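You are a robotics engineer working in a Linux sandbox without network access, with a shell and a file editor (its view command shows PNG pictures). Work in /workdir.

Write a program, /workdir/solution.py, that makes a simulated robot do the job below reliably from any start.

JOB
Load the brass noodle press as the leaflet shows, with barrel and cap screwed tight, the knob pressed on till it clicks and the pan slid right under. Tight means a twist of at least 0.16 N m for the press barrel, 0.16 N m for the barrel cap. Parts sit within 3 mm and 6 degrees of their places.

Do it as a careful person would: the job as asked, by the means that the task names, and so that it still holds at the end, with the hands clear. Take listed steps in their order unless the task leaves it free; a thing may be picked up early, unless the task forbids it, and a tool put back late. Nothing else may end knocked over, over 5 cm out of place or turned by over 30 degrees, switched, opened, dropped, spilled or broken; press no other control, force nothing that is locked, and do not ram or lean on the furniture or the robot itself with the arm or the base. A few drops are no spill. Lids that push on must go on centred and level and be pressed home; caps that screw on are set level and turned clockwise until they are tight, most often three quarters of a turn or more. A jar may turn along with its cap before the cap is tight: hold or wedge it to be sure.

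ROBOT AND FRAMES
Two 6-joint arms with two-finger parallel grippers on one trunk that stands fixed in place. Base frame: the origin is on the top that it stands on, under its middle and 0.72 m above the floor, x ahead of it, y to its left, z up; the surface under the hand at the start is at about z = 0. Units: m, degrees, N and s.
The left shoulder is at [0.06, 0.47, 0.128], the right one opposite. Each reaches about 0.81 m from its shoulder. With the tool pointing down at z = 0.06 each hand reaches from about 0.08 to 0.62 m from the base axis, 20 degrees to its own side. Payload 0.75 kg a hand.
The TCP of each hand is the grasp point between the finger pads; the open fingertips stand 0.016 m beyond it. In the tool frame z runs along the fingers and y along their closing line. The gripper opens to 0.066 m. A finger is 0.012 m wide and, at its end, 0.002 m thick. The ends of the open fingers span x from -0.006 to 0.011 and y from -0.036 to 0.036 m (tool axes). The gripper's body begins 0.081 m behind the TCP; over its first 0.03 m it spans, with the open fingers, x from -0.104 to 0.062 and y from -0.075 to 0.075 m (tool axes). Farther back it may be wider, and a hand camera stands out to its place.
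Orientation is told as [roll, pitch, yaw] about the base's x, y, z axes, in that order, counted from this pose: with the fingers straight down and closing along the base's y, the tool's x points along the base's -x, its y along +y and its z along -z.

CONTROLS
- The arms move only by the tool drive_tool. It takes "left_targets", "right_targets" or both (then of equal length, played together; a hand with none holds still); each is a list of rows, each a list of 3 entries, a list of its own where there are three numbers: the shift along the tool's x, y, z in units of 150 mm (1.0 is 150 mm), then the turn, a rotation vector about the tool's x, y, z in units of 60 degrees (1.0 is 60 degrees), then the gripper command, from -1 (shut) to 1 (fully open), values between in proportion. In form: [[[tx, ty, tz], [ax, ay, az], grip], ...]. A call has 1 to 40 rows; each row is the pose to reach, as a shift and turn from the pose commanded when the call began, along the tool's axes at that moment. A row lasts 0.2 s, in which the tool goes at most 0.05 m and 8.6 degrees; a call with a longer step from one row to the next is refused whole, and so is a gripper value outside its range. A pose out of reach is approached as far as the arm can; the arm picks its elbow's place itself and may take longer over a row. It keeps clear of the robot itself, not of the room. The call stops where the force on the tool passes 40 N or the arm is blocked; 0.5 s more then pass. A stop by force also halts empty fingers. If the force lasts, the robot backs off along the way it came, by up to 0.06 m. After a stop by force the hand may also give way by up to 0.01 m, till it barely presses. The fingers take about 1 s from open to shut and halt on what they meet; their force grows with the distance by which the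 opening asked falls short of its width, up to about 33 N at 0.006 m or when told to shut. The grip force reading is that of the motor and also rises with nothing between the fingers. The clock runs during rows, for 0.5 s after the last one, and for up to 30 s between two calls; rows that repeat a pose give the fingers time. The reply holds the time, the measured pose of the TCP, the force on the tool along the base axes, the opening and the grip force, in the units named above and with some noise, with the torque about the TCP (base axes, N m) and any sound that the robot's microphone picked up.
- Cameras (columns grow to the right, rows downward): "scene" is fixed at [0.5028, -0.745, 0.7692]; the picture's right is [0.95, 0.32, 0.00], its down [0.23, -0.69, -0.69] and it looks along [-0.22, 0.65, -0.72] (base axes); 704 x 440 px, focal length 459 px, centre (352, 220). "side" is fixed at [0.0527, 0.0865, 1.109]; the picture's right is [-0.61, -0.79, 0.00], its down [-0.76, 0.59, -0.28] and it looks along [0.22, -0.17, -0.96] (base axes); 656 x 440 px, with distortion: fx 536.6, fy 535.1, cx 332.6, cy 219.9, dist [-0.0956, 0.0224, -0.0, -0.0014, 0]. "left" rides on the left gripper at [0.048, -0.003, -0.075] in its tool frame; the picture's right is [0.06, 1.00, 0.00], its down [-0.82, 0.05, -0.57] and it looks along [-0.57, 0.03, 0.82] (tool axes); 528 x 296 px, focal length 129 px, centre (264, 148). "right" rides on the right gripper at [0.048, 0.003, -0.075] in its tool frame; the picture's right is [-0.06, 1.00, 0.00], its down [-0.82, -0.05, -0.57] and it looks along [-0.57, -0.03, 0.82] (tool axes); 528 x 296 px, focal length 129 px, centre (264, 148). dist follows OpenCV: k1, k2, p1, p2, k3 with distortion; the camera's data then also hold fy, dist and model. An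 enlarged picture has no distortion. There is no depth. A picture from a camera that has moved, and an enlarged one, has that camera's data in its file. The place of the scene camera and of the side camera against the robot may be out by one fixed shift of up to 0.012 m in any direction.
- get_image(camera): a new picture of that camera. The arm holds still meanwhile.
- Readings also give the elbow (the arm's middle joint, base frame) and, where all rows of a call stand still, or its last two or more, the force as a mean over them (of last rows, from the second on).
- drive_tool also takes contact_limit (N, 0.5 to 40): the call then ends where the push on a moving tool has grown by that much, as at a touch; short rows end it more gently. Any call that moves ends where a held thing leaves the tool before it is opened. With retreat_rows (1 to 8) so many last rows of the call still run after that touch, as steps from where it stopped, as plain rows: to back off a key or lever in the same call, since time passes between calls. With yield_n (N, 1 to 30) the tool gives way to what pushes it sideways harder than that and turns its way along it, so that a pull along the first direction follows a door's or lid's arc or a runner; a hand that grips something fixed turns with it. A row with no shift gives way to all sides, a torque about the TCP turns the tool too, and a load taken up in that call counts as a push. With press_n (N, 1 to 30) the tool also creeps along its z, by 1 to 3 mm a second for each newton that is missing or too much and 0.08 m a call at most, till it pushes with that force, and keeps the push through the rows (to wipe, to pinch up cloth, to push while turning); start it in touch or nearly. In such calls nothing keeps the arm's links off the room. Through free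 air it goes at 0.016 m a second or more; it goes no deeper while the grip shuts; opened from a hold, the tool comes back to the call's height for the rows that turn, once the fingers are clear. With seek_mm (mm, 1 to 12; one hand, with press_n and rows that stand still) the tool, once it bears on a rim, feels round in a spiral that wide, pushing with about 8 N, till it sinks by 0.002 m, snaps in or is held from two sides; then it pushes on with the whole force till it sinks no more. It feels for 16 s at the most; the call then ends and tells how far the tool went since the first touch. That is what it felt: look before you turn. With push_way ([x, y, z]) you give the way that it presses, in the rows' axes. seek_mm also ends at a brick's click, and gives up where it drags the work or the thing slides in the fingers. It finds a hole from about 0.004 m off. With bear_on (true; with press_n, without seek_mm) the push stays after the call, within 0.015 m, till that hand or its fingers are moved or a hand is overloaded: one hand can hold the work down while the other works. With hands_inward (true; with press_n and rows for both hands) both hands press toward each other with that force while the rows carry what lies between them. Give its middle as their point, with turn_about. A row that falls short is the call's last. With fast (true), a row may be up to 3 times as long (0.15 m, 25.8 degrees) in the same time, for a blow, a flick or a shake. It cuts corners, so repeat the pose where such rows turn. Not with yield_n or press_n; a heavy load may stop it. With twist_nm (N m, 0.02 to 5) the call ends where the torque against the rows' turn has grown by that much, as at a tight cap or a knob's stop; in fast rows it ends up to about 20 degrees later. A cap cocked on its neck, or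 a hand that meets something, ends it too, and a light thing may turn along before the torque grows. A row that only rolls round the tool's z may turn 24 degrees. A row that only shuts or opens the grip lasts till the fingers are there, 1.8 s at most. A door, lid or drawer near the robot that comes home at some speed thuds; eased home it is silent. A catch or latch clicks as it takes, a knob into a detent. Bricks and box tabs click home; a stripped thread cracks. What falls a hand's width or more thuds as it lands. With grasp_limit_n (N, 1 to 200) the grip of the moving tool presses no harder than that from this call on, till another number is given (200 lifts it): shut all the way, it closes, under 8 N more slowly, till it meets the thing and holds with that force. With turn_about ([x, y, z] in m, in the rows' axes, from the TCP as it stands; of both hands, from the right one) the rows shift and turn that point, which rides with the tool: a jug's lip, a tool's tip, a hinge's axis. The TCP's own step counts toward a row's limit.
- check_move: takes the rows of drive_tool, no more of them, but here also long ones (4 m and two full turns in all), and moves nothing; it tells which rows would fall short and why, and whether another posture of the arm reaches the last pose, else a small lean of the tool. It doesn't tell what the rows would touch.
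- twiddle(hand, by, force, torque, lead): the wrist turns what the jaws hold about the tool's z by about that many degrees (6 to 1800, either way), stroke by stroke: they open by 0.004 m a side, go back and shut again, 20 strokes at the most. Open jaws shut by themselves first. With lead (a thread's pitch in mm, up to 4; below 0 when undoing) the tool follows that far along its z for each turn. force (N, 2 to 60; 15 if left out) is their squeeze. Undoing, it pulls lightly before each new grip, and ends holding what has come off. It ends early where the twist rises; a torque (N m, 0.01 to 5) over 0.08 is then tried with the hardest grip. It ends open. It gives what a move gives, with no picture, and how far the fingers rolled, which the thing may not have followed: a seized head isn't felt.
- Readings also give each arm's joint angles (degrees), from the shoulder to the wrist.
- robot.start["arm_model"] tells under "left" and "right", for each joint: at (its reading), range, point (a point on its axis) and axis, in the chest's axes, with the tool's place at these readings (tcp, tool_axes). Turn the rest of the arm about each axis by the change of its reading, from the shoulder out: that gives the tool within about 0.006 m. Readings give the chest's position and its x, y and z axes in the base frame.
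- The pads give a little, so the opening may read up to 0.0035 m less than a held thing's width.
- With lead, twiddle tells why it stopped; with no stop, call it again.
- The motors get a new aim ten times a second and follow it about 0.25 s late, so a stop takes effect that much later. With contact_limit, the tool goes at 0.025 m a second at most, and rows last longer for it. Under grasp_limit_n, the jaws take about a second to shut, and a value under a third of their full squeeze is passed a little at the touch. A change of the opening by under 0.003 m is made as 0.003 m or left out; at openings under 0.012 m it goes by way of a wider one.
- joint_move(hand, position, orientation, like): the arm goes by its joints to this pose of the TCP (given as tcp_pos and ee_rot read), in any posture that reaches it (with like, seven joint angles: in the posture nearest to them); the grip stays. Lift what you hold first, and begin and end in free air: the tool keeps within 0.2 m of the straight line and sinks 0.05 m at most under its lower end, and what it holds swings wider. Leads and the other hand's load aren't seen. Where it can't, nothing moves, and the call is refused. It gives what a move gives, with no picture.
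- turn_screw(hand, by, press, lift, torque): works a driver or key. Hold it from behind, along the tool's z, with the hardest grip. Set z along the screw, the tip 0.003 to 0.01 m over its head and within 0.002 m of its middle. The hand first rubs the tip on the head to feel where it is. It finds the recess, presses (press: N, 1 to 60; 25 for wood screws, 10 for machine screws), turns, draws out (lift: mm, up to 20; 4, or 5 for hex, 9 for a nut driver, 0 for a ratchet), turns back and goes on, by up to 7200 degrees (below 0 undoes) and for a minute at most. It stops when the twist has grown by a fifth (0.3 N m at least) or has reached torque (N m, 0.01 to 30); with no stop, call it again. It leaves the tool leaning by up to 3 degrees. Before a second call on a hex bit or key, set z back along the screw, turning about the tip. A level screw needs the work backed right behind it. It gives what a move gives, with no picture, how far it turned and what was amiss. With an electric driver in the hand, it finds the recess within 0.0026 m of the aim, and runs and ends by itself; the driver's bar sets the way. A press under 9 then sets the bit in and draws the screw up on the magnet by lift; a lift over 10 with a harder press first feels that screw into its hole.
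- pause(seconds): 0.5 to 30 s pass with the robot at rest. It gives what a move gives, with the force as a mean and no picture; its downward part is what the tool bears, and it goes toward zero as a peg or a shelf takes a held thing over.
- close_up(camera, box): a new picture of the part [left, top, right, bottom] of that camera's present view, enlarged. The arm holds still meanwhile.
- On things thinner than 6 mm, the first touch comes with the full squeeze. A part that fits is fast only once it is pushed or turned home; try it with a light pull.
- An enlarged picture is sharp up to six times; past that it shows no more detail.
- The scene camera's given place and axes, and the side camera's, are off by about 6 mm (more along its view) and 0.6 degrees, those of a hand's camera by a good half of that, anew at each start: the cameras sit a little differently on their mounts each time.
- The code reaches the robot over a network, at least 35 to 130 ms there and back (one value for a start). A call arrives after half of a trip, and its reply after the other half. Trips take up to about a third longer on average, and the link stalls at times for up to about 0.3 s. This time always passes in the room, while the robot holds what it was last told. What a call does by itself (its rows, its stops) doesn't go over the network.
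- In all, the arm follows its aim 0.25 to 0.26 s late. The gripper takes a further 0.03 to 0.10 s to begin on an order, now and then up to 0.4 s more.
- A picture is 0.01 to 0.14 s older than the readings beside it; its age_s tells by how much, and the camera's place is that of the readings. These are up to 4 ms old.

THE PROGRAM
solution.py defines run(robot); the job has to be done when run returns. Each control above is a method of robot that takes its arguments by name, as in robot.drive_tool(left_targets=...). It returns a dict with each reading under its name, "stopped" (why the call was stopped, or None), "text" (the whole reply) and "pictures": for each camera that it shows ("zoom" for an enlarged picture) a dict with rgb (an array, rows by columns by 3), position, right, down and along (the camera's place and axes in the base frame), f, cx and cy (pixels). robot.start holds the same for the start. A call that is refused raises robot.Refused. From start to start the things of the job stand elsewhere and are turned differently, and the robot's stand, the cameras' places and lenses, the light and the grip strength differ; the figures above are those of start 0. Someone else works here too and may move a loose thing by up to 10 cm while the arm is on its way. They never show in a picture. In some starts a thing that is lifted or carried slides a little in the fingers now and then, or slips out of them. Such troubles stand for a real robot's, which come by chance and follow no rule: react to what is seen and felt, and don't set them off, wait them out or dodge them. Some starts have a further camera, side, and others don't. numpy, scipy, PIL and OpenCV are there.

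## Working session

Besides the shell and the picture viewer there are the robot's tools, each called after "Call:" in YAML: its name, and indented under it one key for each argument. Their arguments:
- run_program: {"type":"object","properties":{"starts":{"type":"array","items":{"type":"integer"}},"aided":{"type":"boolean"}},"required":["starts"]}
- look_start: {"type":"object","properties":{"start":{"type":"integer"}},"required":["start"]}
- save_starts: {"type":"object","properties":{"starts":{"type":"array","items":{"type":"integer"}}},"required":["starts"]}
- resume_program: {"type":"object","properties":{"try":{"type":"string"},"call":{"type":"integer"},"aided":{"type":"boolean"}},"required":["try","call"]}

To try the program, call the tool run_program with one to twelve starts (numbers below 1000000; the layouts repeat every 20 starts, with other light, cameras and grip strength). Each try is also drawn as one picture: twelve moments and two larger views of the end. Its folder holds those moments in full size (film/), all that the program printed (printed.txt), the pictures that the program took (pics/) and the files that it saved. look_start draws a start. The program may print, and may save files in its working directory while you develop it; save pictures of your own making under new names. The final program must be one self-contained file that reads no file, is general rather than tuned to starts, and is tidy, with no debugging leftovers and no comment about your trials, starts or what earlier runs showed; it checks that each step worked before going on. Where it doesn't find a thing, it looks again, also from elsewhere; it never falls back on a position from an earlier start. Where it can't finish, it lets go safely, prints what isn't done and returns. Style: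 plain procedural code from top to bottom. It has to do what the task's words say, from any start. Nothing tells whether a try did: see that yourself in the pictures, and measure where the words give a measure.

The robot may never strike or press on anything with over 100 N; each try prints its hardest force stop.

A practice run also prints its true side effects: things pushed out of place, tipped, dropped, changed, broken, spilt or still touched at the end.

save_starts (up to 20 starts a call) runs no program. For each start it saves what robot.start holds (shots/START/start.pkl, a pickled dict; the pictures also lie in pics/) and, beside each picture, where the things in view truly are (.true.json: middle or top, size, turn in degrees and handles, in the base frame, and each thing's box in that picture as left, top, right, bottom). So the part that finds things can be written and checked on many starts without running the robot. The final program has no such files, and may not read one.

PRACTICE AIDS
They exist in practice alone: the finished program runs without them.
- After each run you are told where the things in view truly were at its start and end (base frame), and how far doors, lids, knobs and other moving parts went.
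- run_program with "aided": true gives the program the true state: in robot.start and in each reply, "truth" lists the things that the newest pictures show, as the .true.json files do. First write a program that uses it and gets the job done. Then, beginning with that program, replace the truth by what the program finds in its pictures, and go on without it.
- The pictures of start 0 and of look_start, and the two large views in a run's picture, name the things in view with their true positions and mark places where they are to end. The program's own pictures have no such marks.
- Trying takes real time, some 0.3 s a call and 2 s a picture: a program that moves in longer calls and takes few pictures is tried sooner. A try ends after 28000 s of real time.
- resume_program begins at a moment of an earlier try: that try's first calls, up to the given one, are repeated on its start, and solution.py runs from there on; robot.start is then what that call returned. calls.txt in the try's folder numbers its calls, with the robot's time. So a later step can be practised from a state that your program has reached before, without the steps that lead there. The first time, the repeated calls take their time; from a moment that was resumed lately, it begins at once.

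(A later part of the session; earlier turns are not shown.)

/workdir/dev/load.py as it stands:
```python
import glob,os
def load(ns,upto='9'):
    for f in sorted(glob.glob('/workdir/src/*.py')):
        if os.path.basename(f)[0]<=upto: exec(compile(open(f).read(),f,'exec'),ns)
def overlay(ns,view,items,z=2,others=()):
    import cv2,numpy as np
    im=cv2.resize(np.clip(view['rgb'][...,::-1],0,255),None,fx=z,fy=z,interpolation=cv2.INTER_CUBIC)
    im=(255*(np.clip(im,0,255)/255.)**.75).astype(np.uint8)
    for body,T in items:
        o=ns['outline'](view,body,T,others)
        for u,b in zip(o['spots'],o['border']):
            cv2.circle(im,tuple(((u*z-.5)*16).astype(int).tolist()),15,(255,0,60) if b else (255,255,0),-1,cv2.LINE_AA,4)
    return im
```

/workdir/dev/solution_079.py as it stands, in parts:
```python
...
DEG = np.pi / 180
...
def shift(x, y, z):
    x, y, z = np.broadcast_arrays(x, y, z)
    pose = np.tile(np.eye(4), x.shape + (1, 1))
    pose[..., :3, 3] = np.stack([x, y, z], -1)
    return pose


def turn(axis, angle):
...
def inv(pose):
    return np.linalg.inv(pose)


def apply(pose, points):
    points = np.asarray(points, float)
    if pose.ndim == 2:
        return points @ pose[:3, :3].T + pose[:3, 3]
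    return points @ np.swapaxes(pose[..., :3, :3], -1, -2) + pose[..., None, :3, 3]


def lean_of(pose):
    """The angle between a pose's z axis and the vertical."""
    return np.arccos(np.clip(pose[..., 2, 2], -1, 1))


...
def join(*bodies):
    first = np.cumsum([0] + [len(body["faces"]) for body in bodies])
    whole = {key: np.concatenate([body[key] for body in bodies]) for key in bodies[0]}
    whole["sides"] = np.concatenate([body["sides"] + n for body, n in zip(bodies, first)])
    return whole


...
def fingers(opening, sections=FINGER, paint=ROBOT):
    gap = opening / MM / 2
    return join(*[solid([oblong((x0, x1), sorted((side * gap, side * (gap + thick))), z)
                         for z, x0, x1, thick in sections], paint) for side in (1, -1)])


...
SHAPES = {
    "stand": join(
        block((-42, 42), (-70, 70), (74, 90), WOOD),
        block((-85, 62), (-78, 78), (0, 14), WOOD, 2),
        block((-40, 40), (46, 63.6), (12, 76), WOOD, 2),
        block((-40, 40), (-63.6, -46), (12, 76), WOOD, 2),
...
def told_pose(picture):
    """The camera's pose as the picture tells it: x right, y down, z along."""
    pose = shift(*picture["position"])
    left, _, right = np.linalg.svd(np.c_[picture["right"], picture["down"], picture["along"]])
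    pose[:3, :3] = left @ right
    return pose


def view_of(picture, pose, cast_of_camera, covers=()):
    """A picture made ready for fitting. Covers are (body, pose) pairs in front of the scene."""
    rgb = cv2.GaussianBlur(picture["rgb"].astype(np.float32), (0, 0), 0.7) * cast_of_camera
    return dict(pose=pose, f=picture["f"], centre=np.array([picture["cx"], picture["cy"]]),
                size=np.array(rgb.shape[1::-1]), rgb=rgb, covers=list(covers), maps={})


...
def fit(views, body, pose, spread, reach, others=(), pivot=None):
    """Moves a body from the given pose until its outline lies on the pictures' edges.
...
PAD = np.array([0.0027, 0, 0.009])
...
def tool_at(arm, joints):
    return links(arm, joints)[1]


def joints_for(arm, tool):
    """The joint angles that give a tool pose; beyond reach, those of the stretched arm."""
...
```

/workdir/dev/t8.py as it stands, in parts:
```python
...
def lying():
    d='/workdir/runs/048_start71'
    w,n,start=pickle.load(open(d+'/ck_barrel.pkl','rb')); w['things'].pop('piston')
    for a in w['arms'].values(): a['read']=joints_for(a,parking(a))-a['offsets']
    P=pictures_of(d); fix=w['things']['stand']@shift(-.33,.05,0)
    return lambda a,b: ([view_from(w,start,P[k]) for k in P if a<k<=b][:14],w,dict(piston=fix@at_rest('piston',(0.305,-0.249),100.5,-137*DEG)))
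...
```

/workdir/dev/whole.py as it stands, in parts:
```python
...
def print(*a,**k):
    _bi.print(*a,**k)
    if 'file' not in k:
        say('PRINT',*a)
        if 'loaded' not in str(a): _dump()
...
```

```bash
cd /workdir; cat src/7_find.py src/2_shapes.py; for s in 404 405 407 409; do echo == $s; grep -E "SWUNG|LOOSENED|FAKE|LAY|PRINT|GRASP piston" runs/083_start$s/log.txt | cut -c1-330 | head -14; done
```

```text
# ---------------------------------------------------------------- finding things

ON_TABLE = np.array([0.01, 0.01, 0.0005, 0.003, 0.003, 0.3])
# Things of no telling colour are found by their level edges, at these heights.
RIMS = {"pan": (0.039,), "colander": (0.125,), "leaflet": (0.0, 0.264)}
# Heights of the level faces on which a part may lie.
FLOORS = {"saucer": (0.006,), "stand": (0.014, 0.09)}
CELL, FIRST_CELL, CELLS = 0.0025, np.array([-0.2, -0.75]), (460, 600)
# Places (x, y, heading, tilt) from which the left hand overlooks the table; the right one mirrors them.
LOOKOUTS = [[(0.3, 0.32, 90, 0), (0.3, 0.22, 90, 24)],
            [(0.15, 0.2, 30, 0), (0.38, 0.15, 120, 10)],
            [(0.2, 0.4, 0, 15), (0.2, 0.12, 60, 20)]]
PARTS = ["die cup", "dough", "barrel", "piston", "cap", "knob", "pan"]


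def table_cells(height):
    """A fine grid of points on a level plane."""
    cells = np.stack(np.meshgrid(*map(np.arange, CELLS)), -1) * CELL + FIRST_CELL
    return np.dstack([cells, np.full(cells.shape[:2], height)])


def in_sight(view, mask, points):
    """Pixels of a grid of points, and 1 for each point that lies in the open part of the view."""
    near = apply(inv(view["pose"]), points)
    spots = pixels(view, near)
    inside = np.all((spots > 0) & (spots < view["size"]), -1) & (near[..., Z] > 0.03)
    return spots, np.uint8(inside) * sample(mask, spots)


def peaks(votes, count):
    """Place and vote of the best cells that lie apart from each other."""
    found = []
    for _ in range(count):
        _, vote, _, cell = cv2.minMaxLoc(votes)
        found.append((np.array(cell) * CELL + FIRST_CELL, vote))
        cv2.circle(votes, cell, 16, 0, -1)
    return found


def edge_field(views, masks, height):
    """The views' edges laid on a level plane, as a map of cosine and sine of twice their direction."""
    total, count = 0, 1.0
    for view, mask in zip(views, masks):
        spots, seen = in_sight(view, mask, table_cells(height))
        seen = cv2.erode(seen, np.ones((3, 3), np.uint8))
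        dy, dx = np.gradient(sample(cv2.GaussianBlur(np.log(view["rgb"][..., 2] + 20), (0, 0), 1), spots))
        weight = seen / (dx * dx + dy * dy + 0.06 ** 2)
        total, count = total + np.dstack([dx * dx - dy * dy, 2 * dx * dy]) * weight[..., None], count + seen
    return cv2.GaussianBlur(np.float32(total / count[..., None]), (0, 0), 1.2)


def rim_guesses(views, masks, name):
    """The poses at which most of a thing's level edges lie on the views' edges."""
    body, lean = SHAPES[name], LEANS[name][0]
    fields, found = [edge_field(views, masks, height) for height in RIMS[name]], []
    for heading in {"pan": range(0, 360, 6), "leaflet": range(-24, 25, 2)}.get(name, [0]):
        edges = apply(at_rest(name, (0, 0), lean, heading * DEG), body["edges"][body["sharp"]])
        half, votes = int(abs(edges[..., :2]).max() / CELL) + 2, 0
        for field, height in zip(fields, RIMS[name]):
            stencil = np.zeros((2 * half + 1, 2 * half + 1, 2), np.float32)
            for ends in edges[np.all(abs(edges[..., Z] - height) < 0.002, 1)][..., :2]:
                twice = 2 * np.arctan2(*(ends[1] - ends[0])[::-1])
                if norm(ends[1] - ends[0]) > 0.004:
                    first, last = np.round(ends / CELL + half).astype(int).tolist()
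                    cv2.line(stencil, first, last, (-np.cos(twice), -np.sin(twice)))
            votes = votes + sum(cv2.filter2D(field[..., k], -1, stencil[..., k], borderType=cv2.BORDER_CONSTANT)
                                for k in range(2)) / np.sum(stencil ** 2) / len(fields)
        found += [(at_rest(name, place, lean, heading * DEG), vote) for place, vote in peaks(votes, 2)]
    return found


def streaks(views, masks, height, way):
    """For each cell of a level plane, how many views show a thin streak through it, and how many see the cell."""
    cells, votes = table_cells(height), 0.0
    for view, mask in zip(views, masks):
        light, across = np.log(view["rgb"] + 20), 0.008 * unit(np.cross(cells - view["pose"][:3, 3], way))
        (first, one), (last, other) = [in_sight(view, mask, cells + side * across) for side in (-1, 1)]
        left, *inner, right = [sample(light, first + k * (last - first)) for k in (0, 0.32, 0.5, 0.68, 1)]
        streak = norm(inner - (left + right) / 2).max(0) - norm(left - right) / 2
        votes = votes + np.dstack([one * other * ramp(streak, 0.07, 0.35), one * other])
    return votes * within_reach(cells)[..., None]


def rod_guesses(views, masks, lean):
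    """Poses at which the piston's rod lies on a thin streak in the views, as it does in any light."""
    if lean == 0:
        votes = sum(streaks(views, masks, height, [0, 0, 1]) for height in (0.02, 0.035, 0.05, 0.065, 0.08))
        return [(at_rest("piston", place, 0), vote) for place, vote in peaks(votes[..., 0] / (votes[..., 1] + 8), 6)]
    found = []
    for heading in SPINS[:12]:
        way = turn(Z, heading)[:3, X]
        across = streaks(views, masks, 0.011, way)
        votes = sum(np.roll(across, np.round(k * way[[Y, X]]).astype(int), (0, 1)) for k in range(-12, 13, 6))
        found += [(at_rest("piston", place, lean, heading), vote)
                  for place, vote in peaks(votes[..., 0] / (votes[..., 1] + 8), 2)]
    return [(at_rest("piston", apply(pose, [0, 0, along]), lean, heading_of(pose) + swap), vote)
            for pose, vote in best_of("piston", found, 2) for along in np.arange(0.017, 0.072, 0.009)
            for swap in (0, np.pi)]


def floor_at(world, place):
    """The height of the face that a part over a place lies on."""
    return max([0.0] + [floor for name in FLOORS if name in world["things"] for floor in FLOORS[name]
                        if distance_to([*place[:2], floor], name, world["things"][name]) < 0.001])


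def paint_vote(views, masks, name, pose):
    """How well a thing at a pose matches the paints in all views together. One view alone counts for little."""
    matches = [paint_match(view, SHAPES[name], pose, 0.004, mask) for view, mask in zip(views, masks)]
    votes = [min(table.max(), share) for table, _, share in matches]
    return sum(votes) / (sum(share for _, _, share in matches) + 0.8)


def paint_guesses(world, views, masks, name, leans, floors):
    """Poses at which a thing would match patches of its paint, from the views that show each patch best."""
    body, groups, found = SHAPES[name], [], []
    size = size_of(body)
    paint, height = body["paint"][0], apply(at_rest(name, (0, 0), leans[0]), middle_of(name))[Z]
    if name == "piston":
        paint, height = WHITE, 0.01
    seen = [(norm(place - view["pose"][:3, 3]) / view["f"], k, place, floor)
            for k, view in enumerate(views) for floor in floors
            for place, width in patches(view, paint, masks[k], floor + height)
            if 0.18 < width / size < 0.9 and floor_at(world, place) == floor]
    for _, k, place, floor in sorted(seen, key=lambda entry: entry[0]):
        near = [group for group in groups if norm(group[0][1] - place) < 0.3 * size and group[0][2] == floor]
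        if near:
            near[0].append((k, place, floor))
        else:
            groups.append([(k, place, floor)])
    for k, place, floor in [entry for group in groups for entry in group[:2]]:
        for lean in leans:
            slid = [slide(views[k], body, at_rest(name, place, lean, heading * DEG, floor), 0.3 * size, masks[k])
                    for heading in range(0, 360, 30 if lean % 180 else 360)]
            found += [pose for pose, match in sorted(slid, key=lambda entry: -entry[1])[:3] if match > 0.05]
    return [(pose, paint_vote(views, masks, name, pose)) for pose in found]


def alike(name, one, other):
    """Tells whether two poses of a thing are nearly the same."""
    points = np.array([(0, 0, 0), 2 * middle_of(name)] + [(-0.1, 0, 0)] * (name == "pan"))
    return norm(apply(one, points) - apply(other, points)).max() < 0.2 * size_of(SHAPES[name])


def best_of(name, guesses, count):
    """The best guesses that differ from each other."""
    chosen = []
    for pose, match in sorted(guesses, key=lambda guess: -guess[1]):
        if len(chosen) < count and match > 0.05 and not any(alike(name, pose, other) for other, _ in chosen):
            chosen.append((pose, match))
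    return chosen


def merit_of(views, masks, name, found, vote):
    """How well the views bear out a fit. The piston is told by its outline alone, for its paint changes with light."""
    if name == "piston":
        return found["score"] * found["count"] / (found["count"] + 20) - 0.2
    vote = vote if name in RIMS else paint_vote(views, masks, name, found["pose"])
    unusual = abs(lean_of(found["pose"]) / DEG - LEANS[name][0]) > 10
    return 0.5 * (max(vote, 0) + found["score"] * ramp(found["count"], 10, 80)) - 0.04 * unusual


def overlaps(world, name, pose):
    """Tells whether a part at a pose would reach into another part."""
    points = apply(pose, skin(name, 0.012))
    return name in PARTS and any(distance_to(points, other, place).min() < -0.005
                                 for other, place in world["things"].items() if other in PARTS)


def search(world, views, name, leans, support):
    """Merit and pose of each fit of a thing that the views bear out.

    With the saucer as the support it looks on the table too.
    """
    body, others, on_table = SHAPES[name], bodies(world, [name, "saucer"]), support == "saucer"
    hiding = bodies(world, [name] if name == "piston" and on_table else [name, support])
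    if support == "stand":
        hiding.append((post(24, 90, 97), world["things"]["stand"]))
    masks = [open_part(view, hiding) for view in views]
    if name in RIMS:
        guesses = rim_guesses(views, masks, name)
    else:
        guesses = paint_guesses(world, views, masks, name, leans, FLOORS[support] + (0.0,) * on_table)
    guesses = best_of(name, guesses, 3 + 3 * len(leans))
    if name == "piston" and on_table:
        guesses += [guess for lean in leans for guess in rod_guesses(views, masks, lean)]
    results = []
    for pose, vote in guesses:
        showing = [view for view, mask in zip(views, masks) if paint_match(view, body, pose, 0, mask)[2] > 0.25]
        if showing:
            found = fit(showing, body, pose, ON_TABLE, 0.03 if name == "leaflet" else 0.008, others)
            results.append((merit_of(views, masks, name, found, vote), found["pose"]))
    return [(merit, pose) for merit, pose in results if merit > 0.34 and not overlaps(world, name, pose)]


def tries_at(world, name, pose):
    """How often the work on a part has failed after it was thought to lie there."""
    return sum(norm(apply(pose, middle_of(name)) - apply(tried, middle_of(name))) < 0.03 for tried in world["tried"])


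def overview(world):
    """Views of the whole table from the fixed cameras and from both hands, each time from other places."""
    lookouts = LOOKOUTS[world["overviews"] % len(LOOKOUTS)]
    world["overviews"] += 1
    views = [look_fixed(world, camera, tile) for camera in world["cameras"] for tile in
             [None] + [[(x, y + side, 0) for x in (0, 0.6) for side in (-0.27, 0.27)] for y in (-0.25, 0.25)]]
    for hand, arm in world["arms"].items():
        for x, y, heading, tilt in lookouts:
            try:
                travel(world, arm, hand_pose(x, y * SIDE[hand], 0.3, -heading * DEG * SIDE[hand], tilt * DEG))
            except Setback:
                continue
            half = np.array([(u, v, 0.225) for u in (0.11, -0.12) for v in (-0.06, 0.33)])
            views += [look(world, arm, apply(true_tool(arm), half * [1, side, 1])) for side in (-1, 1)]
        park(world, arm)
    return views


def survey(world, names, fallen=False):
    """Finds the named things. For a missing part it looks again from elsewhere.

    A part that is missing or may have fallen is sought at any lean, and on the stand too.
    """
    for name in names:
        world["things"].pop(name, None)
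    views = []
    for step in range(len(LOOKOUTS)):
        views += overview(world)
        for name in [name for name in names if name not in world["things"]]:
            anyhow = (fallen or step > 0) and name not in RIMS and name in PARTS
            leans = LEANS[name] if anyhow or name == "dough" else LEANS[name][:1]
            fits = [(merit - 0.1 * tries_at(world, name, pose), pose) for support in list(FLOORS)[:1 + anyhow]
                    for merit, pose in search(world, views, name, leans, support)]
            if fits:
                world["things"][name] = max(fits, key=lambda result: result[0])[1]
        if all(name in world["things"] for name in names if name in PARTS):
            return


# ---------------------------------------------------------------- models

WOOD, BRASS, GREEN, RED, WHITE, SHADED, STEEL, BLACK, ROBOT = range(9)


def loft(rings, paint):
    """A skin of four-sided faces over rings of points, from the bottom up. Each band may have its own paint."""
    points = np.array(rings, float) * MM
    ahead = np.roll(points, -1, 1)
    faces = np.stack([points[:-1], ahead[:-1], ahead[1:], points[1:]], 2).reshape(-1, 4, 3)
    index = np.arange(len(faces)).reshape(len(points) - 1, -1)
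    first = 0 if np.allclose(points[0], points[-1]) else 1
    edges = np.concatenate([np.stack([points[first:-1], ahead[first:-1]], 2).reshape(-1, 2, 3),
                            faces[:, [0, 3]]])
    sides = np.concatenate([np.stack([np.roll(index, 1, 0)[first:], index[first:]], 2).reshape(-1, 2),
                            np.stack([index, np.roll(index, 1, 1)], 2).reshape(-1, 2)])
    normals = unit(np.cross(faces[:, 2] - faces[:, 0], faces[:, 3] - faces[:, 1]))
    sharp = np.sum(normals[sides[:, 0]] * normals[sides[:, 1]], 1) < 0.75
    return dict(faces=faces, normals=normals, paint=(0 * index + np.reshape(paint, (-1, 1))).ravel(),
                edges=edges, sides=sides, sharp=sharp)


def lathe(profile, paint, facets=40):
    """A round body from (radius, height) pairs."""
    angle = np.arange(facets) * 2 * np.pi / facets
    circle = np.c_[np.cos(angle), np.sin(angle)] * (1 + (np.pi / facets) ** 2 / 3)
    return loft([np.c_[r * circle, np.full(facets, z)] for r, z in profile], paint)


def oblong(xs, ys, z, radius=0.0, inset=0.0):
    """A ring of points round a rectangle whose corners have the given radius."""
    steps = np.linspace(0, np.pi / 2, 4) if radius else np.array([np.pi / 4])
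    corners = [(xs[1] - radius, ys[1] - radius), (xs[0] + radius, ys[1] - radius),
               (xs[0] + radius, ys[0] + radius), (xs[1] - radius, ys[0] + radius)]
    return np.array([(x + (radius - inset) * np.cos(a), y + (radius - inset) * np.sin(a), z)
                     for k, (x, y) in enumerate(corners) for a in steps + k * np.pi / 2])


def solid(rings, paint):
    """A loft with both ends closed."""
    ends = [np.tile(np.mean(ring, 0), (len(ring), 1)) for ring in (rings[0], rings[-1])]
    return loft([ends[0], *rings, ends[1]], paint)


def block(xs, ys, zs, paint, radius=0.0):
    """A box, its edges rounded by the given radius."""
    bevel = np.array([(0, 0.99), (0.29, 0.29), (1, 0)] if radius else [(0, 0)]) * radius
    levels = [(zs[0] + rise, inset) for rise, inset in bevel]
    levels += [(zs[1] - rise, inset) for rise, inset in bevel[::-1]]
    return solid([oblong(xs, ys, z, radius, inset) for z, inset in levels], paint)


def join(*bodies):
    first = np.cumsum([0] + [len(body["faces"]) for body in bodies])
    whole = {key: np.concatenate([body[key] for body in bodies]) for key in bodies[0]}
    whole["sides"] = np.concatenate([body["sides"] + n for body, n in zip(bodies, first)])
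    return whole


def size_of(body):
    return norm(np.ptp(body["faces"], axis=(0, 1)))


def moved(body, pose):
    return dict(body, faces=apply(pose, body["faces"]), edges=apply(pose, body["edges"]),
                normals=body["normals"] @ pose[:3, :3].T)


# Sections of a finger in the tool frame: z, x from, x to, thickness.
FINGER = np.array([(-70, -20, 29, 26), (-46, -14, 29, 24), (-38, -12, 22, 22),
                   (-25, -8.7, 16, 18.8), (15.3, -2.1, 7.5, 1.9)])


def fingers(opening, sections=FINGER, paint=ROBOT):
    gap = opening / MM / 2
    return join(*[solid([oblong((x0, x1), sorted((side * gap, side * (gap + thick))), z)
                         for z, x0, x1, thick in sections], paint) for side in (1, -1)])


# Each thing's origin is in the middle of its foot. The pan goes into the stand along +x.
SHAPES = {
    "stand": join(
        block((-42, 42), (-70, 70), (74, 90), WOOD),
        block((-85, 62), (-78, 78), (0, 14), WOOD, 2),
        block((-40, 40), (46, 63.6), (12, 76), WOOD, 2),
        block((-40, 40), (-63.6, -46), (12, 76), WOOD, 2),
        block((46.5, 58.5), (-46, 46), (12, 34), WOOD, 2),
        lathe([(20.1, 90), (23.5, 90), (23.5, 96.5), (23, 97), (20.6, 97), (20.1, 96.5), (20.1, 90)], BRASS)),
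    "die cup": lathe([(0, 0), (18.4, 0), (19, 0.6), (19, 16.3), (18.3, 17), (17.3, 17),
                      (17.3, 2), (0, 2)], BRASS),
    "dough": lathe([(0, 0), (12.6, 0), (15, 2.4), (15, 42.4), (12.6, 44.8), (0, 44.8)], GREEN),
    "barrel": lathe([(24.7, 0), (27.4, 0), (28.1, 0.7), (28.1, 13.7), (27.4, 14.4), (22.9, 14.4),
                     (22.9, 79), (21.9, 80), (21, 80), (20.5, 8), (24.7, 8), (24.7, 0)], BRASS),
    "piston": join(lathe([(0, 0), (18.5, 0), (18.9, 0.4), (18.9, 10.7), (0, 10.7)], [SHADED] * 3 + [WHITE]),
                   lathe([(0, 9), (4.9, 9), (4.9, 86.5), (3.4, 88), (0, 88)], STEEL, 20)),
    "cap": lathe([(5.6, 11.5), (24, 11.5), (24, 0), (27.8, 0), (27.8, 14.4), (25.8, 16.4),
                  (5.6, 16.4), (5.6, 11.5)], BRASS),
    "knob": lathe([(0, 0), (14, 0), (12, 12.2), (20.2, 16.2), (21, 17.2), (21, 25.8), (20.2, 26.9),
                   (15.6, 30.6), (14, 31), (0, 31)], RED),
    "pan": join(solid([oblong((-50, 50), (-43, 43), z, 9, inset)
                       for z, inset in [(0, 1), (1, 0), (40, 0), (40, 1.6), (2, 1.6)]], STEEL),
                block((-98.5, -50), (-6, 6), (18.5, 37.5), BLACK)),
    "leaflet": block((0, 3), (-210, 210), (0, 305), WHITE),
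    "saucer": lathe([(0, 0), (40, 0), (42, 5), (41, 6), (0, 6)], WHITE),
    "colander": lathe([(0, 0), (55, 0), (50, 18), (76, 40), (98, 75), (112, 122), (118, 125), (110, 125),
                       (96, 75), (74, 42), (48, 20), (0, 20)], STEEL, 28),
}

# The holes in a cup's closed end: their radius, the heights of the end's two faces, and (radius, count) of each circle.
HOLES = {"die cup": (2, (0, 2), [(0, 1), (6.5, 6), (12.5, 10)]), "cap": (5.6, (11.5, 16.4), [(0, 1)])}

# The leans (degrees) at which a thing can rest on the table, the likeliest first.
LEANS = {"die cup": (0, 90, 180), "dough": (0, 90), "barrel": (94.6, 0, 180), "piston": (0, 100.5),
         "cap": (0, 90, 180), "knob": (0, 90, 67, 180), "pan": (0,), "leaflet": (30,), "saucer": (0,), "colander": (0,)}


def middle_of(name):
    points = SHAPES[name]["faces"].reshape(-1, 3)
    return np.array([0, 0, points[:, Z].max() / 2])


def end_for_end(name, pose):
    """A part's pose with its two ends swapped."""
    return pose @ shift(*2 * middle_of(name)) @ DOWN


def at_rest(name, place, lean, heading=0.0, floor=0.0):
    """The pose of a thing resting on a level floor with its middle over a place."""
    pose = shift(*place[:2], 0) @ turn(Z, heading) @ turn(Y, lean * DEG) @ shift(*-middle_of(name))
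    return raised(pose, floor - apply(pose, SHAPES[name]["faces"])[..., Z].min())
== 404
[191 239s] FAKE SWING barrel 33
[193 245s] SWUNG barrel True by -32 lean 32 [0.33 0.22 0.67 0.66 0.68 0.66 0.32 0.27 0.12 0.1  0.11 0.07 0.06 0.09 0.1 ] truth ([0.38, -0.044, 0.201], 33, 103.0)
[195 251s] SWUNG barrel False by -0 lean 1 [0.18 0.26 0.28 0.29 0.28 0.66 0.65 0.65 0.66 0.4  0.19 0.1  0.09 0.09 0.13] truth ([0.383, -0.051, 0.195], 2, 74.0)
[374 425s] LAY [ 0.05 -0.21  0.02] 59.99999999999999
[396 467s] GRASP piston right opening 8.8 est [134.05 -45.2   46.02] truth ([0.515, -0.098, 0.044], 0, 40.0) tilt 58
[400 487s] SWUNG piston False by -0 lean 100 [0.35 0.27 0.33 0.34 0.38 0.4  0.47 0.91 0.91 0.38 0.35 0.33 0.35 0.32 0.13] truth ([0.076, -0.181, 0.063], 100, -54.0)
[436 528s] GRASP piston right opening 8.8 est [-304.29 -133.32   11.55] truth ([0.077, -0.185, 0.013], 100, -55.0) tilt 42
[441 534s] LOOSENED piston
[443 540s] SWUNG piston False by -0 lean 1 [0.34 0.33 0.16 0.16 0.18 0.17 0.17 0.15 0.19 0.31 0.24 0.18 0.26 0.29 0.28] truth ([0.39, -0.021, 0.268], 110, -35.0)
[481 573s] PRINT Setback: the piston does not seem to sit in its place.
[508 623s] PRINT Setback: the piston is not where it was.
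[553 702s] PRINT Setback: no hand can take the piston from where it is.
[593 803s] PRINT Setback: no hand can take the piston from where it is.
[653 951s] PRINT Setback: the piston is nowhere to be seen.
== 405
[198 241s] FAKE SWING barrel 30
[198 241s] PRINT Setback: the left hand has no grip for the barrel.
[203 249s] SWUNG barrel True by -36 lean 59 [0.27 0.38 0.79 0.79 0.8  0.82 0.4  0.33 0.3  0.16 0.11 0.13 0.04 0.06 0.07] truth ([0.139, 0.084, 0.062], 58, 180.0)
[205 254s] SWUNG barrel False by 0 lean 94 [0.12 0.14 0.19 0.31 0.28 0.31 0.77 0.76 0.78 0.77 0.32 0.29 0.25 0.15 0.09] truth ([0.141, 0.085, 0.074], 93, 79.0)
[264 335s] SWUNG barrel False by 0 lean 1 [0.26 0.27 0.22 0.18 0.22 0.68 0.63 0.6  0.63 0.41 0.28 0.14 0.1  0.15 0.17] truth ([0.332, 0.003, 0.197], 1, 45.0)
[450 514s] LAY [ 0.16 -0.3   0.02] 75.0
[471 562s] GRASP piston right opening 8.6 est [  99.72 -192.24   46.16] truth ([0.43, -0.194, 0.044], 1, 68.0) tilt 73
[475 570s] SWUNG piston False by -0 lean 101 [0.31 0.3  0.34 0.36 0.37 0.51 0.93 0.93 0.93 0.56 0.46 0.37 0.25 0.21 0.15] truth ([0.199, -0.296, 0.064], 101, -100.0)
[508 605s] GRASP piston right opening 8.8 est [-128.3  -296.62   11.35] truth ([0.201, -0.292, 0.013], 101, -96.0) tilt 26
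[513 610s] LOOSENED piston
[515 616s] SWUNG piston False by 0 lean 1 [0.38 0.34 0.45 0.38 0.39 0.34 0.44 0.49 0.44 0.37 0.43 0.47 0.31 0.41 0.15] truth ([0.358, 0.002, 0.271], 108, -109.0)
[560 653s] PRINT Setback: the piston does not seem to sit in its place.
[603 717s] GRASP piston left opening 0.0 est [ -3.67   6.96 214.68] truth ([0.469, -0.004, 0.022], 85, -19.0) tilt 31
[603 717s] PRINT Setback: the fingers missed the piston.
== 407
[196 240s] FAKE SWING barrel 17
[198 247s] SWUNG barrel True by -16 lean 17 [0.29 0.26 0.21 0.62 0.7  0.73 0.76 0.35 0.33 0.15 0.14 0.17 0.18 0.13 0.13] truth ([0.332, -0.049, 0.197], 17, 76.0)
[201 265s] SWUNG barrel False by 0 lean 1 [0.27 0.31 0.37 0.3  0.22 0.76 0.76 0.74 0.71 0.34 0.19 0.18 0.09 0.17 0.18] truth ([0.328, -0.051, 0.196], 2, 167.0)
[371 434s] LAY [0.15 0.13 0.02] 59.99999999999999
[391 478s] GRASP piston left opening 8.8 est [-155.86  -14.1    44.01] truth ([0.175, -0.065, 0.044], 0, -32.0) tilt 59
[395 487s] SWUNG piston False by -0 lean 100 [0.32 0.33 0.38 0.39 0.43 0.47 0.46 0.92 0.92 0.49 0.38 0.33 0.36 0.31 0.17] truth ([0.117, 0.163, 0.058], 100, -91.0)
[427 533s] PRINT Setback: the fingers do not get round the piston.
[473 625s] GRASP piston left opening 8.8 est [-217.14  205.91   11.46] truth ([0.116, 0.157, 0.012], 101, -97.0) tilt 42
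[478 631s] LOOSENED piston
[480 638s] SWUNG piston False by -0 lean 1 [0.46 0.45 0.24 0.37 0.34 0.43 0.41 0.29 0.31 0.38 0.33 0.34 0.37 0.41 0.45] truth ([0.352, -0.068, 0.267], 116, 103.0)
[516 668s] PRINT Setback: the piston does not seem to sit in its place.
[559 728s] PRINT Setback: no hand can take the piston from where it is.
[579 776s] PRINT Setback: no hand can take the piston from where it is.
[599 829s] PRINT Setback: no hand can take the piston from where it is.
== 409
[188 235s] FAKE SWING barrel -31
[190 243s] SWUNG barrel False by 0 lean 1 [0.14 0.11 0.11 0.13 0.2  0.31 0.33 0.6  0.62 0.65 0.66 0.62 0.28 0.24 0.23] truth ([0.328, -0.041, 0.198], 24, 119.0)
[366 414s] LAY [ 0.1  -0.16  0.02] -52.5
[388 460s] GRASP piston right opening 8.7 est [-290.37  -96.41   47.58] truth ([0.04, -0.147, 0.044], 0, 19.0) tilt 55
[392 468s] SWUNG piston False by 0 lean 100 [0.4  0.4  0.41 0.34 0.37 0.36 0.6  0.7  0.53 0.55 0.5  0.16 0.18 0.11 0.1 ] truth ([0.132, -0.161, 0.061], 101, 25.0)
[404 490s] PRINT Setback: the right hand has no grip for the piston.
[453 578s] GRASP piston right opening 8.7 est [-192.36  -99.96   13.27] truth ([0.138, -0.15, 0.013], 101, 74.0) tilt 43
[458 583s] LOOSENED piston
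[460 589s] SWUNG piston False by 0 lean 1 [0.44 0.4  0.16 0.2  0.2  0.17 0.17 0.17 0.18 0.32 0.22 0.25 0.26 0.26 0.27] truth ([0.338, -0.022, 0.272], 115, 143.0)
[496 619s] PRINT Setback: the piston does not seem to sit in its place.
[531 671s] GRASP piston right opening 0.0 est [ -4.3   -2.64 215.92] truth ([0.343, -0.003, 0.134], 0, -127.0) tilt 19
[531 671s] PRINT Setback: the fingers missed the piston.
[543 695s] PRINT Setback: the piston is not where it was.
[557 725s] PRINT Setback: the piston is not where it was.
```

```bash
cd /workdir; ls runs/083_start404 | head -20; sed -n 440,446p runs/083_start404/calls.txt | cut -c1-250; ls runs/083_start404/pics | sed -n 1,5p; ls runs/083_start404/pics | grep -E "^44[0-9]"; cat dev/hooks.py | head -80; cat dev/sheet.py; cat dev/ed.py
```

```text
calls.txt
ck_barrel.pkl
ck_bearings.pkl
ck_die_cup.pkl
ck_dough.pkl
ck_survey.pkl
film
film.png
log.txt
ov_001_475_work_22.jpg
ov_002_475_work_22.jpg
ov_003_475_work_22.jpg
ov_004_475_work_22.jpg
ov_005_475_work_22.jpg
ov_006_475_work_22.jpg
ov_007_481_piston_15.jpg
ov_008_481_piston_15.jpg
ov_009_481_piston_15.jpg
ov_010_481_piston_17.jpg
ov_011_481_piston_17.jpg
440 532.9 s drive_tool
441 533.9 s drive_tool
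442 539.7 s drive_tool
443 539.8 s close_up
444 545.8 s drive_tool
445 545.9 s close_up
446 546.0 s close_up
000_left.json
000_left.png
000_right.json
000_right.png
000_scene.json


# ================= development hooks (not part of the final program)
import traceback as _tb, os as _os, pickle as _pickle, sys as _sys, time as _time, copy as _copy
_sys.path.insert(0, '/workdir/dev')
from load import overlay as _overlay
np.set_printoptions(precision=2, suppress=True, linewidth=200)
_state = dict(calls=0, clock=0.0, n=0, truth={}, views=[])

class _Robot:
    def __init__(self, robot): self._r = robot; self.start = robot.start; self.Refused = robot.Refused; _note(robot.start)
    def __getattr__(self, name):
        f = getattr(self._r, name)
        def g(**k):
            _state['calls'] += 1
            try: r = f(**k)
            except self.Refused as e:
                _state['calls'] -= 1; say('  REFUSED', name, str(k)[:300], [s.name for s in _tb.extract_stack(limit=9)]); raise
            _note(r)
            if r.get('stopped') or (name in ('drive_tool', 'joint_move') and _odd(r)):
                say('  <%s> %s' % (name, _short(r)))
            return r
        return g
def _odd(r):
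    return [l for l in r['text'].split('\n') if l.strip() and not l.startswith(('left_', 'right_', 'chest', 'clock', 'truth', 'left joints allow', 'right joints allow', 'stops so far'))]
def _short(r):
    return ' | '.join(_odd(r))[:500] + (' STOPPED' if r.get('stopped') else '') + ' keys=%s' % [k for k in r if not k.startswith(('left', 'right', 'chest', 'clock', 'truth', 'text', 'pictures', 'stop'))]
def _note(r):
    _state['clock'] = r.get('clock', _state['clock'])
    for t in r.get('truth') or []: _state['truth'][t['name']] = t
def say(*a):
    with open('log.txt', 'a') as f: print('[%d %.0fs]' % (_state['calls'], _state['clock']), *a, file=f)
def snap(view, items, tag, others=()):
    _state['n'] += 1
    im = _overlay(globals(), view, items, 2 if view['size'][0] < 600 else 1.5, others)
    cv2.imwrite('ov_%03d_%s.jpg' % (_state['n'], tag.replace(' ', '_')), im, [cv2.IMWRITE_JPEG_QUALITY, 88])
def slim(view):
    return dict(view, rgb=view['rgb'].astype(np.float16), maps={})
def checkpoint(world, tag):
    w = dict(world, robot=None, arms={h: dict(a, robot=None) for h, a in world['arms'].items()})
    start = {k: v for k, v in world['robot'].start.items()}
    _pickle.dump((w, _state['calls'], start), open('ck_%s.pkl' % tag.replace(' ', '_'), 'wb')); say('checkpoint', tag)
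def restore(robot, path):
    w, _state['calls'], robot.start = _pickle.load(open(path, 'rb'))
    w['robot'] = robot; w['fitted'] = set(w['fitted']); w.setdefault('overviews', 1); w.setdefault('shunned', []); w.setdefault('tried', []); w.setdefault('last_grip', [])
    for a in w['arms'].values(): a['robot'] = robot; a.setdefault('force', np.zeros(3))
    return w
import sys,glob,os,cv2,numpy as np
d='/workdir/runs/'+sys.argv[1]
fs=sorted(glob.glob(d+'/pics/*_zoom.png'),key=lambda f:int(os.path.basename(f).split('_')[0]))
calls=[int(l.split()[0]) for l in open(d+'/calls.txt') if 'close_up' in l]
P=dict(zip(calls,fs)); T=[]
for c in map(int,sys.argv[2:]):
    im=cv2.resize(cv2.imread(P[c]),(480,280)); cv2.putText(im,str(c),(5,22),0,0.8,(0,0,255),2); T.append(im)
T+=[T[0]*0]*(-len(T)%4)
cv2.imwrite('/workdir/dev/a.png',np.vstack([np.hstack(T[k:k+4]) for k in range(0,len(T),4)]))
def sub(path,a,b,n=1):
    path='/workdir/src/'+path if not path.startswith('/') else path
    s=open(path).read(); assert s.count(a)>=1,(path,a)
    assert n==0 or s.count(a)==1,('not unique',path,a)
    open(path,'w').write(s.replace(a,b))
def redef(path,name,text):
    import re
    path='/workdir/src/'+path
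    s=open(path).read()
    m=re.search(r'^def %s\(.*?(?=^\S|\Z)'%name,s,re.S|re.M)
    m=re.compile(r'^def %s\(.*?\n(?=\n\n\S|\Z)'%name,re.S|re.M).search(s); assert m,name
    new=text.strip('\n')+'\n' if text.strip() else ''
    s=s[:m.start()]+new+(s[m.end():] if new else s[m.end():].lstrip('\n'))
    open(path,'w').write(s)
```

```bash
cd /workdir; cat > dev/t_swing.py <<'EOF'
import sys,glob,os,json,pickle,re,time
import numpy as np, cv2
exec(open('/workdir/dev/solution_079.py').read())
np.set_printoptions(precision=2,suppress=True,linewidth=260)
T=[]
for run in sorted(glob.glob('/workdir/runs/083_start*')):
    fs=sorted(glob.glob(run+'/pics/*_zoom.png'),key=lambda f:int(os.path.basename(f).split('_')[0]))
    calls=[int(l.split()[0]) for l in open(run+'/calls.txt') if 'close_up' in l]; P=dict(zip(calls,fs))
    if not os.path.exists(run+'/ck_barrel.pkl'): continue
    w,_,start=pickle.load(open(run+'/ck_barrel.pkl','rb'))
    hand=None
    for l in open(run+'/log.txt'):
        m=re.match(r'\[(\d+) .*GRASP piston (\w+)',l)
        if m: hand=m[2]
        m=re.match(r'\[(\d+) .*SWUNG piston (\w+) by (\S+) lean (\d+).*truth \(\[.*\], (\d+)',l)
        if not m or m[2]=='True' or int(m[4])>5: continue
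        c=int(m[1]); f=P[c]; J=json.load(open(f[:-4]+'.json'))
        pic=dict(J,rgb=cv2.imread(f)[...,::-1].copy())
        if 'f' not in pic: print(J); sys.exit()
        arm=w['arms'][hand]; camera=arm['camera']@arm['mount']
        read=joints_for(arm,told_pose(pic)@inv(arm['camera'])); tool=tool_at(arm,read+arm['offsets'])
        arm['read']=read; arm['opening']=0.0088
        view=dict(view_of(pic,tool@camera,arm['cast'],[(fingers(0.0088),tool)]),read=read,tool=tool)
        pose=inv(tool)@shift(*apply(tool,PAD))@shift(0,0,-0.072)
        swung=shift(*PAD)@turn(Y,np.arange(0,360,10)*DEG)@shift(*-PAD)@pose
        others=[(SHAPES[n],p) for n,p in w['things'].items() if n!='piston']
        t=time.time()
        fits=[fit([view],SHAPES['piston'],tool@g,[0.006,0.002,0.006,0.03,0.12,0.06],0.009,others,tool@shift(*PAD)) for g in swung]
        print(run[-3:],c,'f %.0f'%pic['f'],pic['rgb'].shape,'true lean',m[5],'cpu %.1f'%(time.time()-t))
        print('  score',' '.join('%3d'%(100*x['score']) for x in fits)); print('  count',' '.join('%3d'%x['count'] for x in fits)); print('  lean ',' '.join('%3d'%(lean_of(x['pose'])/DEG) for x in fits))
        im=cv2.resize(cv2.imread(f),(480,280)); cv2.putText(im,run[-3:]+' %d'%c,(5,22),0,0.8,(0,0,255),2); T.append(im)
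T+=[T[0]*0]*(-len(T)%4)
cv2.imwrite('/workdir/dev/a.png',np.vstack([np.hstack(T[k:k+4]) for k in range(0,len(T),4)]))
EOF
timeout 550 python3 dev/t_swing.py
```

```text
402 471 f 207 (296, 528, 3) true lean 97 cpu 3.1
  score  37  37  38  39  42  41  36  37  28  35  27  51   0   0   0  60  56  50  34  53  42  47  42  47  54  48  67  63  63  46  52  53  41  42  36  38
  count 290 270 224 219 166 167 147 133 253 246 136  79   0   0   0  23  26  32  58  59  56  54  55  49  51  47  43  68  70 134 156 156 226 225 246 306
  lean    6   3  21  25  44  44  54  69  82  87  99  99 119 129 139 149 159 169 177 172 166 152 143 128 120 108  95  86  86  61  57  56  34  32  23  11
402 572 f 206 (296, 528, 3) true lean 1 cpu 3.5
  score  78  55  43  33  30  37  36  36  44  35  38  37  27  20  18  44  47  41  40  30  45  37  43  44  45  56  33  36  48  61  59  58  24  40  39  77
  count 216 233 278 296 258 157 139 122  77 127 125 118 138 172 139  96  23  13  15  24  32  50  48  46  62  49  70  47  73  45  46  41  51  97 155 215
  lean    0   1  19  29  42  54  62  68  83  90  99 107 117 125 142 151 157 169 179 170 160 150 139 129 117 111 100  89  76  64  64  56  38  25  18   0
404 443 f 213 (296, 528, 3) true lean 110 cpu 2.9
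  score  17  20  30  30  22  24  29  25  19  26  28  36  34   0  19  21  51  43  42  21  23  20  20  28  45  44  34  56  23  33  33  20  16  14  13  17
  count 268 219 182 185 182 126 126 133 156 244 130  82  16   0  17  21  42  54  60  39  48  45  47  48  60  49  35  36  63  86  86 168 202 208 237 269
  lean    2   8  13  15  41  54  56  72  77  91 103 109 119 129 140 149 160 169 177 169 162 151 142 128 116 111  97  91  80  69  65  50  40  34  20   9
405 515 f 183 (296, 528, 3) true lean 108 cpu 3.4
  score  43  45  44  41  47  47  39  16  17  24  52  20   0  21  27  37  34  23  31  22  16  17  20  17  27  62  46  34  29  36  38  36  40  36  33  44
  count 170 172 131 156 127 130 120 221 261 121  17  23   0  35  60  55  74  68  69  64  66  72  65  56  30  36  51  48  60 112 124 159 171 189 221 211
  lean    3   9  26  31  39  51  58  66  81  89  96 106 119 129 140 150 160 170 175 171 163 151 140 125 118 108  95  90  79  64  58  46  38  32  22  10
407 480 f 221 (296, 528, 3) true lean 116 cpu 3.6
  score  30  37  38  37  36  34  34  43  38  27  26  39  41  56  67  74  71  70  66  57  52  60  63  77  83  80  83  76  38  48  46  28  34  32  40  37
  count 244 153 148 179 152 143 109 130 125 218 157  76  22  11  13  16  26  30  33  34  50  49  51  42  53  54  40  39  66  71  70 143 181 198 243 253
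  lean    2  14  22  28  36  52  61  68  82  89 100 104 122 130 140 149 157 165 175 174 163 141 139 130 114 114 104  97  86  67  67  51  40  32  25  15
409 460 f 214 (296, 528, 3) true lean 115 cpu 3.6
  score  17  18  32  19  21  24  25  22  25  24  31  26  42   0   0  47  46  67  15  23  15  43  23  38  59  61  33  53  31  35  42  17  19  21  18  24
  count 280 253 203 196 191 143 130 119 244 312 183  87  17   0   0  11  15  17  39  68  49  63  49  70  60  64  38  43  68 107 110 187 213 225 262 296
  lean    3   6  12  28  34  51  61  73  83  87  97 107 114 129 139 147 157 167 178 172 159 156 146 126 115 113  99  87  78  68  67  49  39  30  22  10
411 506 f 156 (296, 528, 3) true lean 119 cpu 3.3
  score  36  31  39  35  33  38  24  44  31  29  34  29  51  65  36  71  65  63  53  63  61  54  49  54  67  63  57  65  57  46  45  33  44  37  34  36
  count 244 173 119 120  82 116 112 135 142 195 196 126  20  20  25  14  66  70  80  91 105  78  88  77  53  37  34  40  43  88  83 135 157 175 217 241
  lean    4   6  21  31  41  50  64  71  79  82  99 109 119 125 137 148 159 167 175 167 158 148 142 129 116 104  99  90  89  68  65  50  42  29  18   4
411 616 f 214 (296, 528, 3) true lean 1 cpu 3.7
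  score  92  91  63  60  47  27  25  23  24  18  18  28  32  30  32  31  31  29  32  35  34  39  29  15  34  55  58  58  48  44  48  45  46  56  53  74
  count  82  82  67  60  38  57  56 120 121 110 102  76  80  67  61  60  56  54  54  44  61  68 170 136 105  53  53  65  43  78  87 106 101 109  98  85
  lean    0   0  15  19  33  52  55  77  80  94  99 111 120 130 140 150 160 169 177 173 160 154 140 132 128 100  98  87  80  67  60  53  40  28  20   6
413 427 f 171 (296, 528, 3) true lean 1 cpu 2.9
  score  59  61  41  39  21  23  21  21  18  12  12  24  24  20  19  26  25  19  15  28  28  27   0   0  31  39  30  16  30  24  21  17  20  29  32  41
  count  60  47  85 100 157 181 200 241 250 267 235 163 149 167 134 108 132 262 246 107  24  19   0   0  31  31  43  48  52  84  75  66  51  41  32  29
  lean    0   3  16  22  39  49  57  71  77  89  98 111 120 129 144 154 157 167 175 173 161 151 139 129 122 113 102  91  84  74  56  50  38  29  22  11
413 485 f 213 (296, 528, 3) true lean 1 cpu 2.7
  score  77  58  43  39  35  32  32  30  39  23  24  30  17  11  22  33   0  40  44  46  38  41  49  43  23  32  49  38  43  60  48  43  21  28  35  77
  count 229 244 292 310 277 187 139 141  92 135 134 121 153 222 141  74   0  18  20  32  43  56  61  55  52  66  79  69  75  51  47  43  59  86 168 229
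  lean    4   4  23  28  34  51  62  69  78  88  93 111 119 132 138 148 159 170 179 169 160 150 140 130 119 109 100  89  79  68  64  53  38  29  18   4
416 600 f 198 (296, 528, 3) true lean 0 cpu 2.9
  score  88  54  43  28  31  35  23  16  27  31  51  41   0  53  42  53  47  30  39  39  24  34  38  32  30  57  58  42  30  35  36  33  39  42  51  88
  count 293 282 270 224 222 162 153 169 334 257  86  24   0  15  27  22  64  57  63  61  71  83  52  66  53  44  42  44  60 120 132 171 206 248 268 294
  lean    0   1   2  30  32  45  60  69  79  85  93 108 119 130 139 149 160 169 177 170 159 148 138 129 119 103 100  97  80  67  63  49  40  34  14   0
416 655 f 199 (296, 528, 3) true lean 1 cpu 3.6
  score  94  71  55  37  31  28  28  27  33  25  33  30  33  46  25  16  41  45  55  62  60  46  66  34  27  41  22  25  29  32  31  35  53  52  40  40
  count 167 180 214 227 310 246 233 146 116 117 123 114 142  88 173 229  81  26  17  23  25  40  59  68  67  88  73  66  79  72  67  49  45  46 101 104
  lean    0  10  19  21  43  53  57  76  84  93  99 105 118 127 135 148 152 170 178 169 160 150 140 130 119 109 101  90  76  70  64  54  40  35  13  12
418 684 f 215 (296, 528, 3) true lean 0 cpu 2.9
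  score  88  55  53  44  55  39  32  24  22  19  16  34   0  56  58  60  55  41  33  27  31  21  23  20  24  23  33  38  37  50  53  56  43  57  53  56
  count 249 228 221 209 212 144 157 178 233 262 117  79   0  18  25  33  39  44  40  36  45  44  54  46  51  52  43  45  31 105 112 133 175 199 197 237
  lean    1   3   4  10  24  51  57  69  80  90 101 107 119 130 140 150 159 168 178 167 160 148 137 130 119 113 103  92  82  62  58  51  41  30  28  11
419 509 f 203 (296, 528, 3) true lean 2 cpu 2.4
  score  92  92  32  24  25  24  25  26  28  26  28  23  22  14  15  19  44  61  54  66  52  45  40  40  28  23  16  22  27  49  50  39  43  32  37  43
  count 162 160 215 241 283 286 262 251 164 172 146 138 125 155 221 141  91  34  42  25  39  59  60  69  56  64  67  57  73  57  60  43  49  61 103 111
  lean    1   1  22  27  43  52  58  64  80  89 106 108 117 128 136 151 150 175 177 169 160 151 141 132 121 110 100  91  78  61  60  51  40  27  16  12
419 565 f 212 (296, 528, 3) true lean 1 cpu 2.6
  score  88  56  54  51  40  37  39  31  32  37  40  25  20  21  28  41  38  59  47  57  45  49  42  42  40  52  57  48  52  60  59  53  29  35  39  37
  count 231 256 284 299 223 174 174 190 144 116 131 153 250 165  84  23  12  20  22  27  35  33  31  39  31  48  50  59  54  41  39  47  60 110 167 165
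  lean    0   2  13  25  46  50  55  68  80  91 104 109 118 127 138 151 159 169 179 170 160 149 140 131 116 110 100  85  84  72  63  61  39  30  20  16
420 429 f 210 (296, 528, 3) true lean 116 cpu 2.7
  score  30  36  46  37  43  36  38  39  35  23  19  35  52   0   0  48  36  51  55  50  47  36  53  52  61  56  59  52  36  27  30  33  37  35  42  42
  count 248 240 182 168 188 144 112 151 166 221 192  89  19   0   0  63  35  80 102  73  78  63  80  68  73  67  39  39  49  44  69 145 173 198 228 236
  lean    4   7  14  20  46  55  62  66  80  90  99 102 120 129 139 150 159 169 179 171 161 147 145 129 114 112 102  87  83  71  64  52  40  30  21  17
420 715 f 218 (296, 528, 3) true lean 1 cpu 2.8
  score  88  66  60  55  44  40  40  39  41  26  22  34  54  71  73  64  69  64  60  56  32  31  25  24  27  25  39  51  55  52  49  38  53  51  52  53
  count 242 200 192 189 185 188 129 128 194 253 211  80  33  28  37  31  42  45  52  49  48  59  72  60  48  63  45  39  19  64  92 114 167 176 208 250
  lean    1   3   7  13  33  43  58  68  79  87  97 102 120 132 142 151 161 170 178 170 160 150 140 128 122 109 104  91  81  63  59  54  39  37  27  11
423 419 f 220 (296, 528, 3) true lean 1 cpu 2.7
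  score  90  58  51  49  35  30  36  35  39  35  26  33  27  32  66  63  70  60  65  51  46  38  27  25  26  24  33  39  45  49  38  39  36  41  40  90
  count 288 312 279 261 171 155 193 144 116 125 187 239 133  76  28  27  37  38  50  61  52  47  63  61  64  63  71  67  47  47  69  85 135 176 220 289
  lean    0   7  15  19  40  50  57  67  79  90  96 109 118 128 140 151 161 170 179 169 161 151 140 132 121 108  96  95  75  74  55  49  42  33  22   0
```

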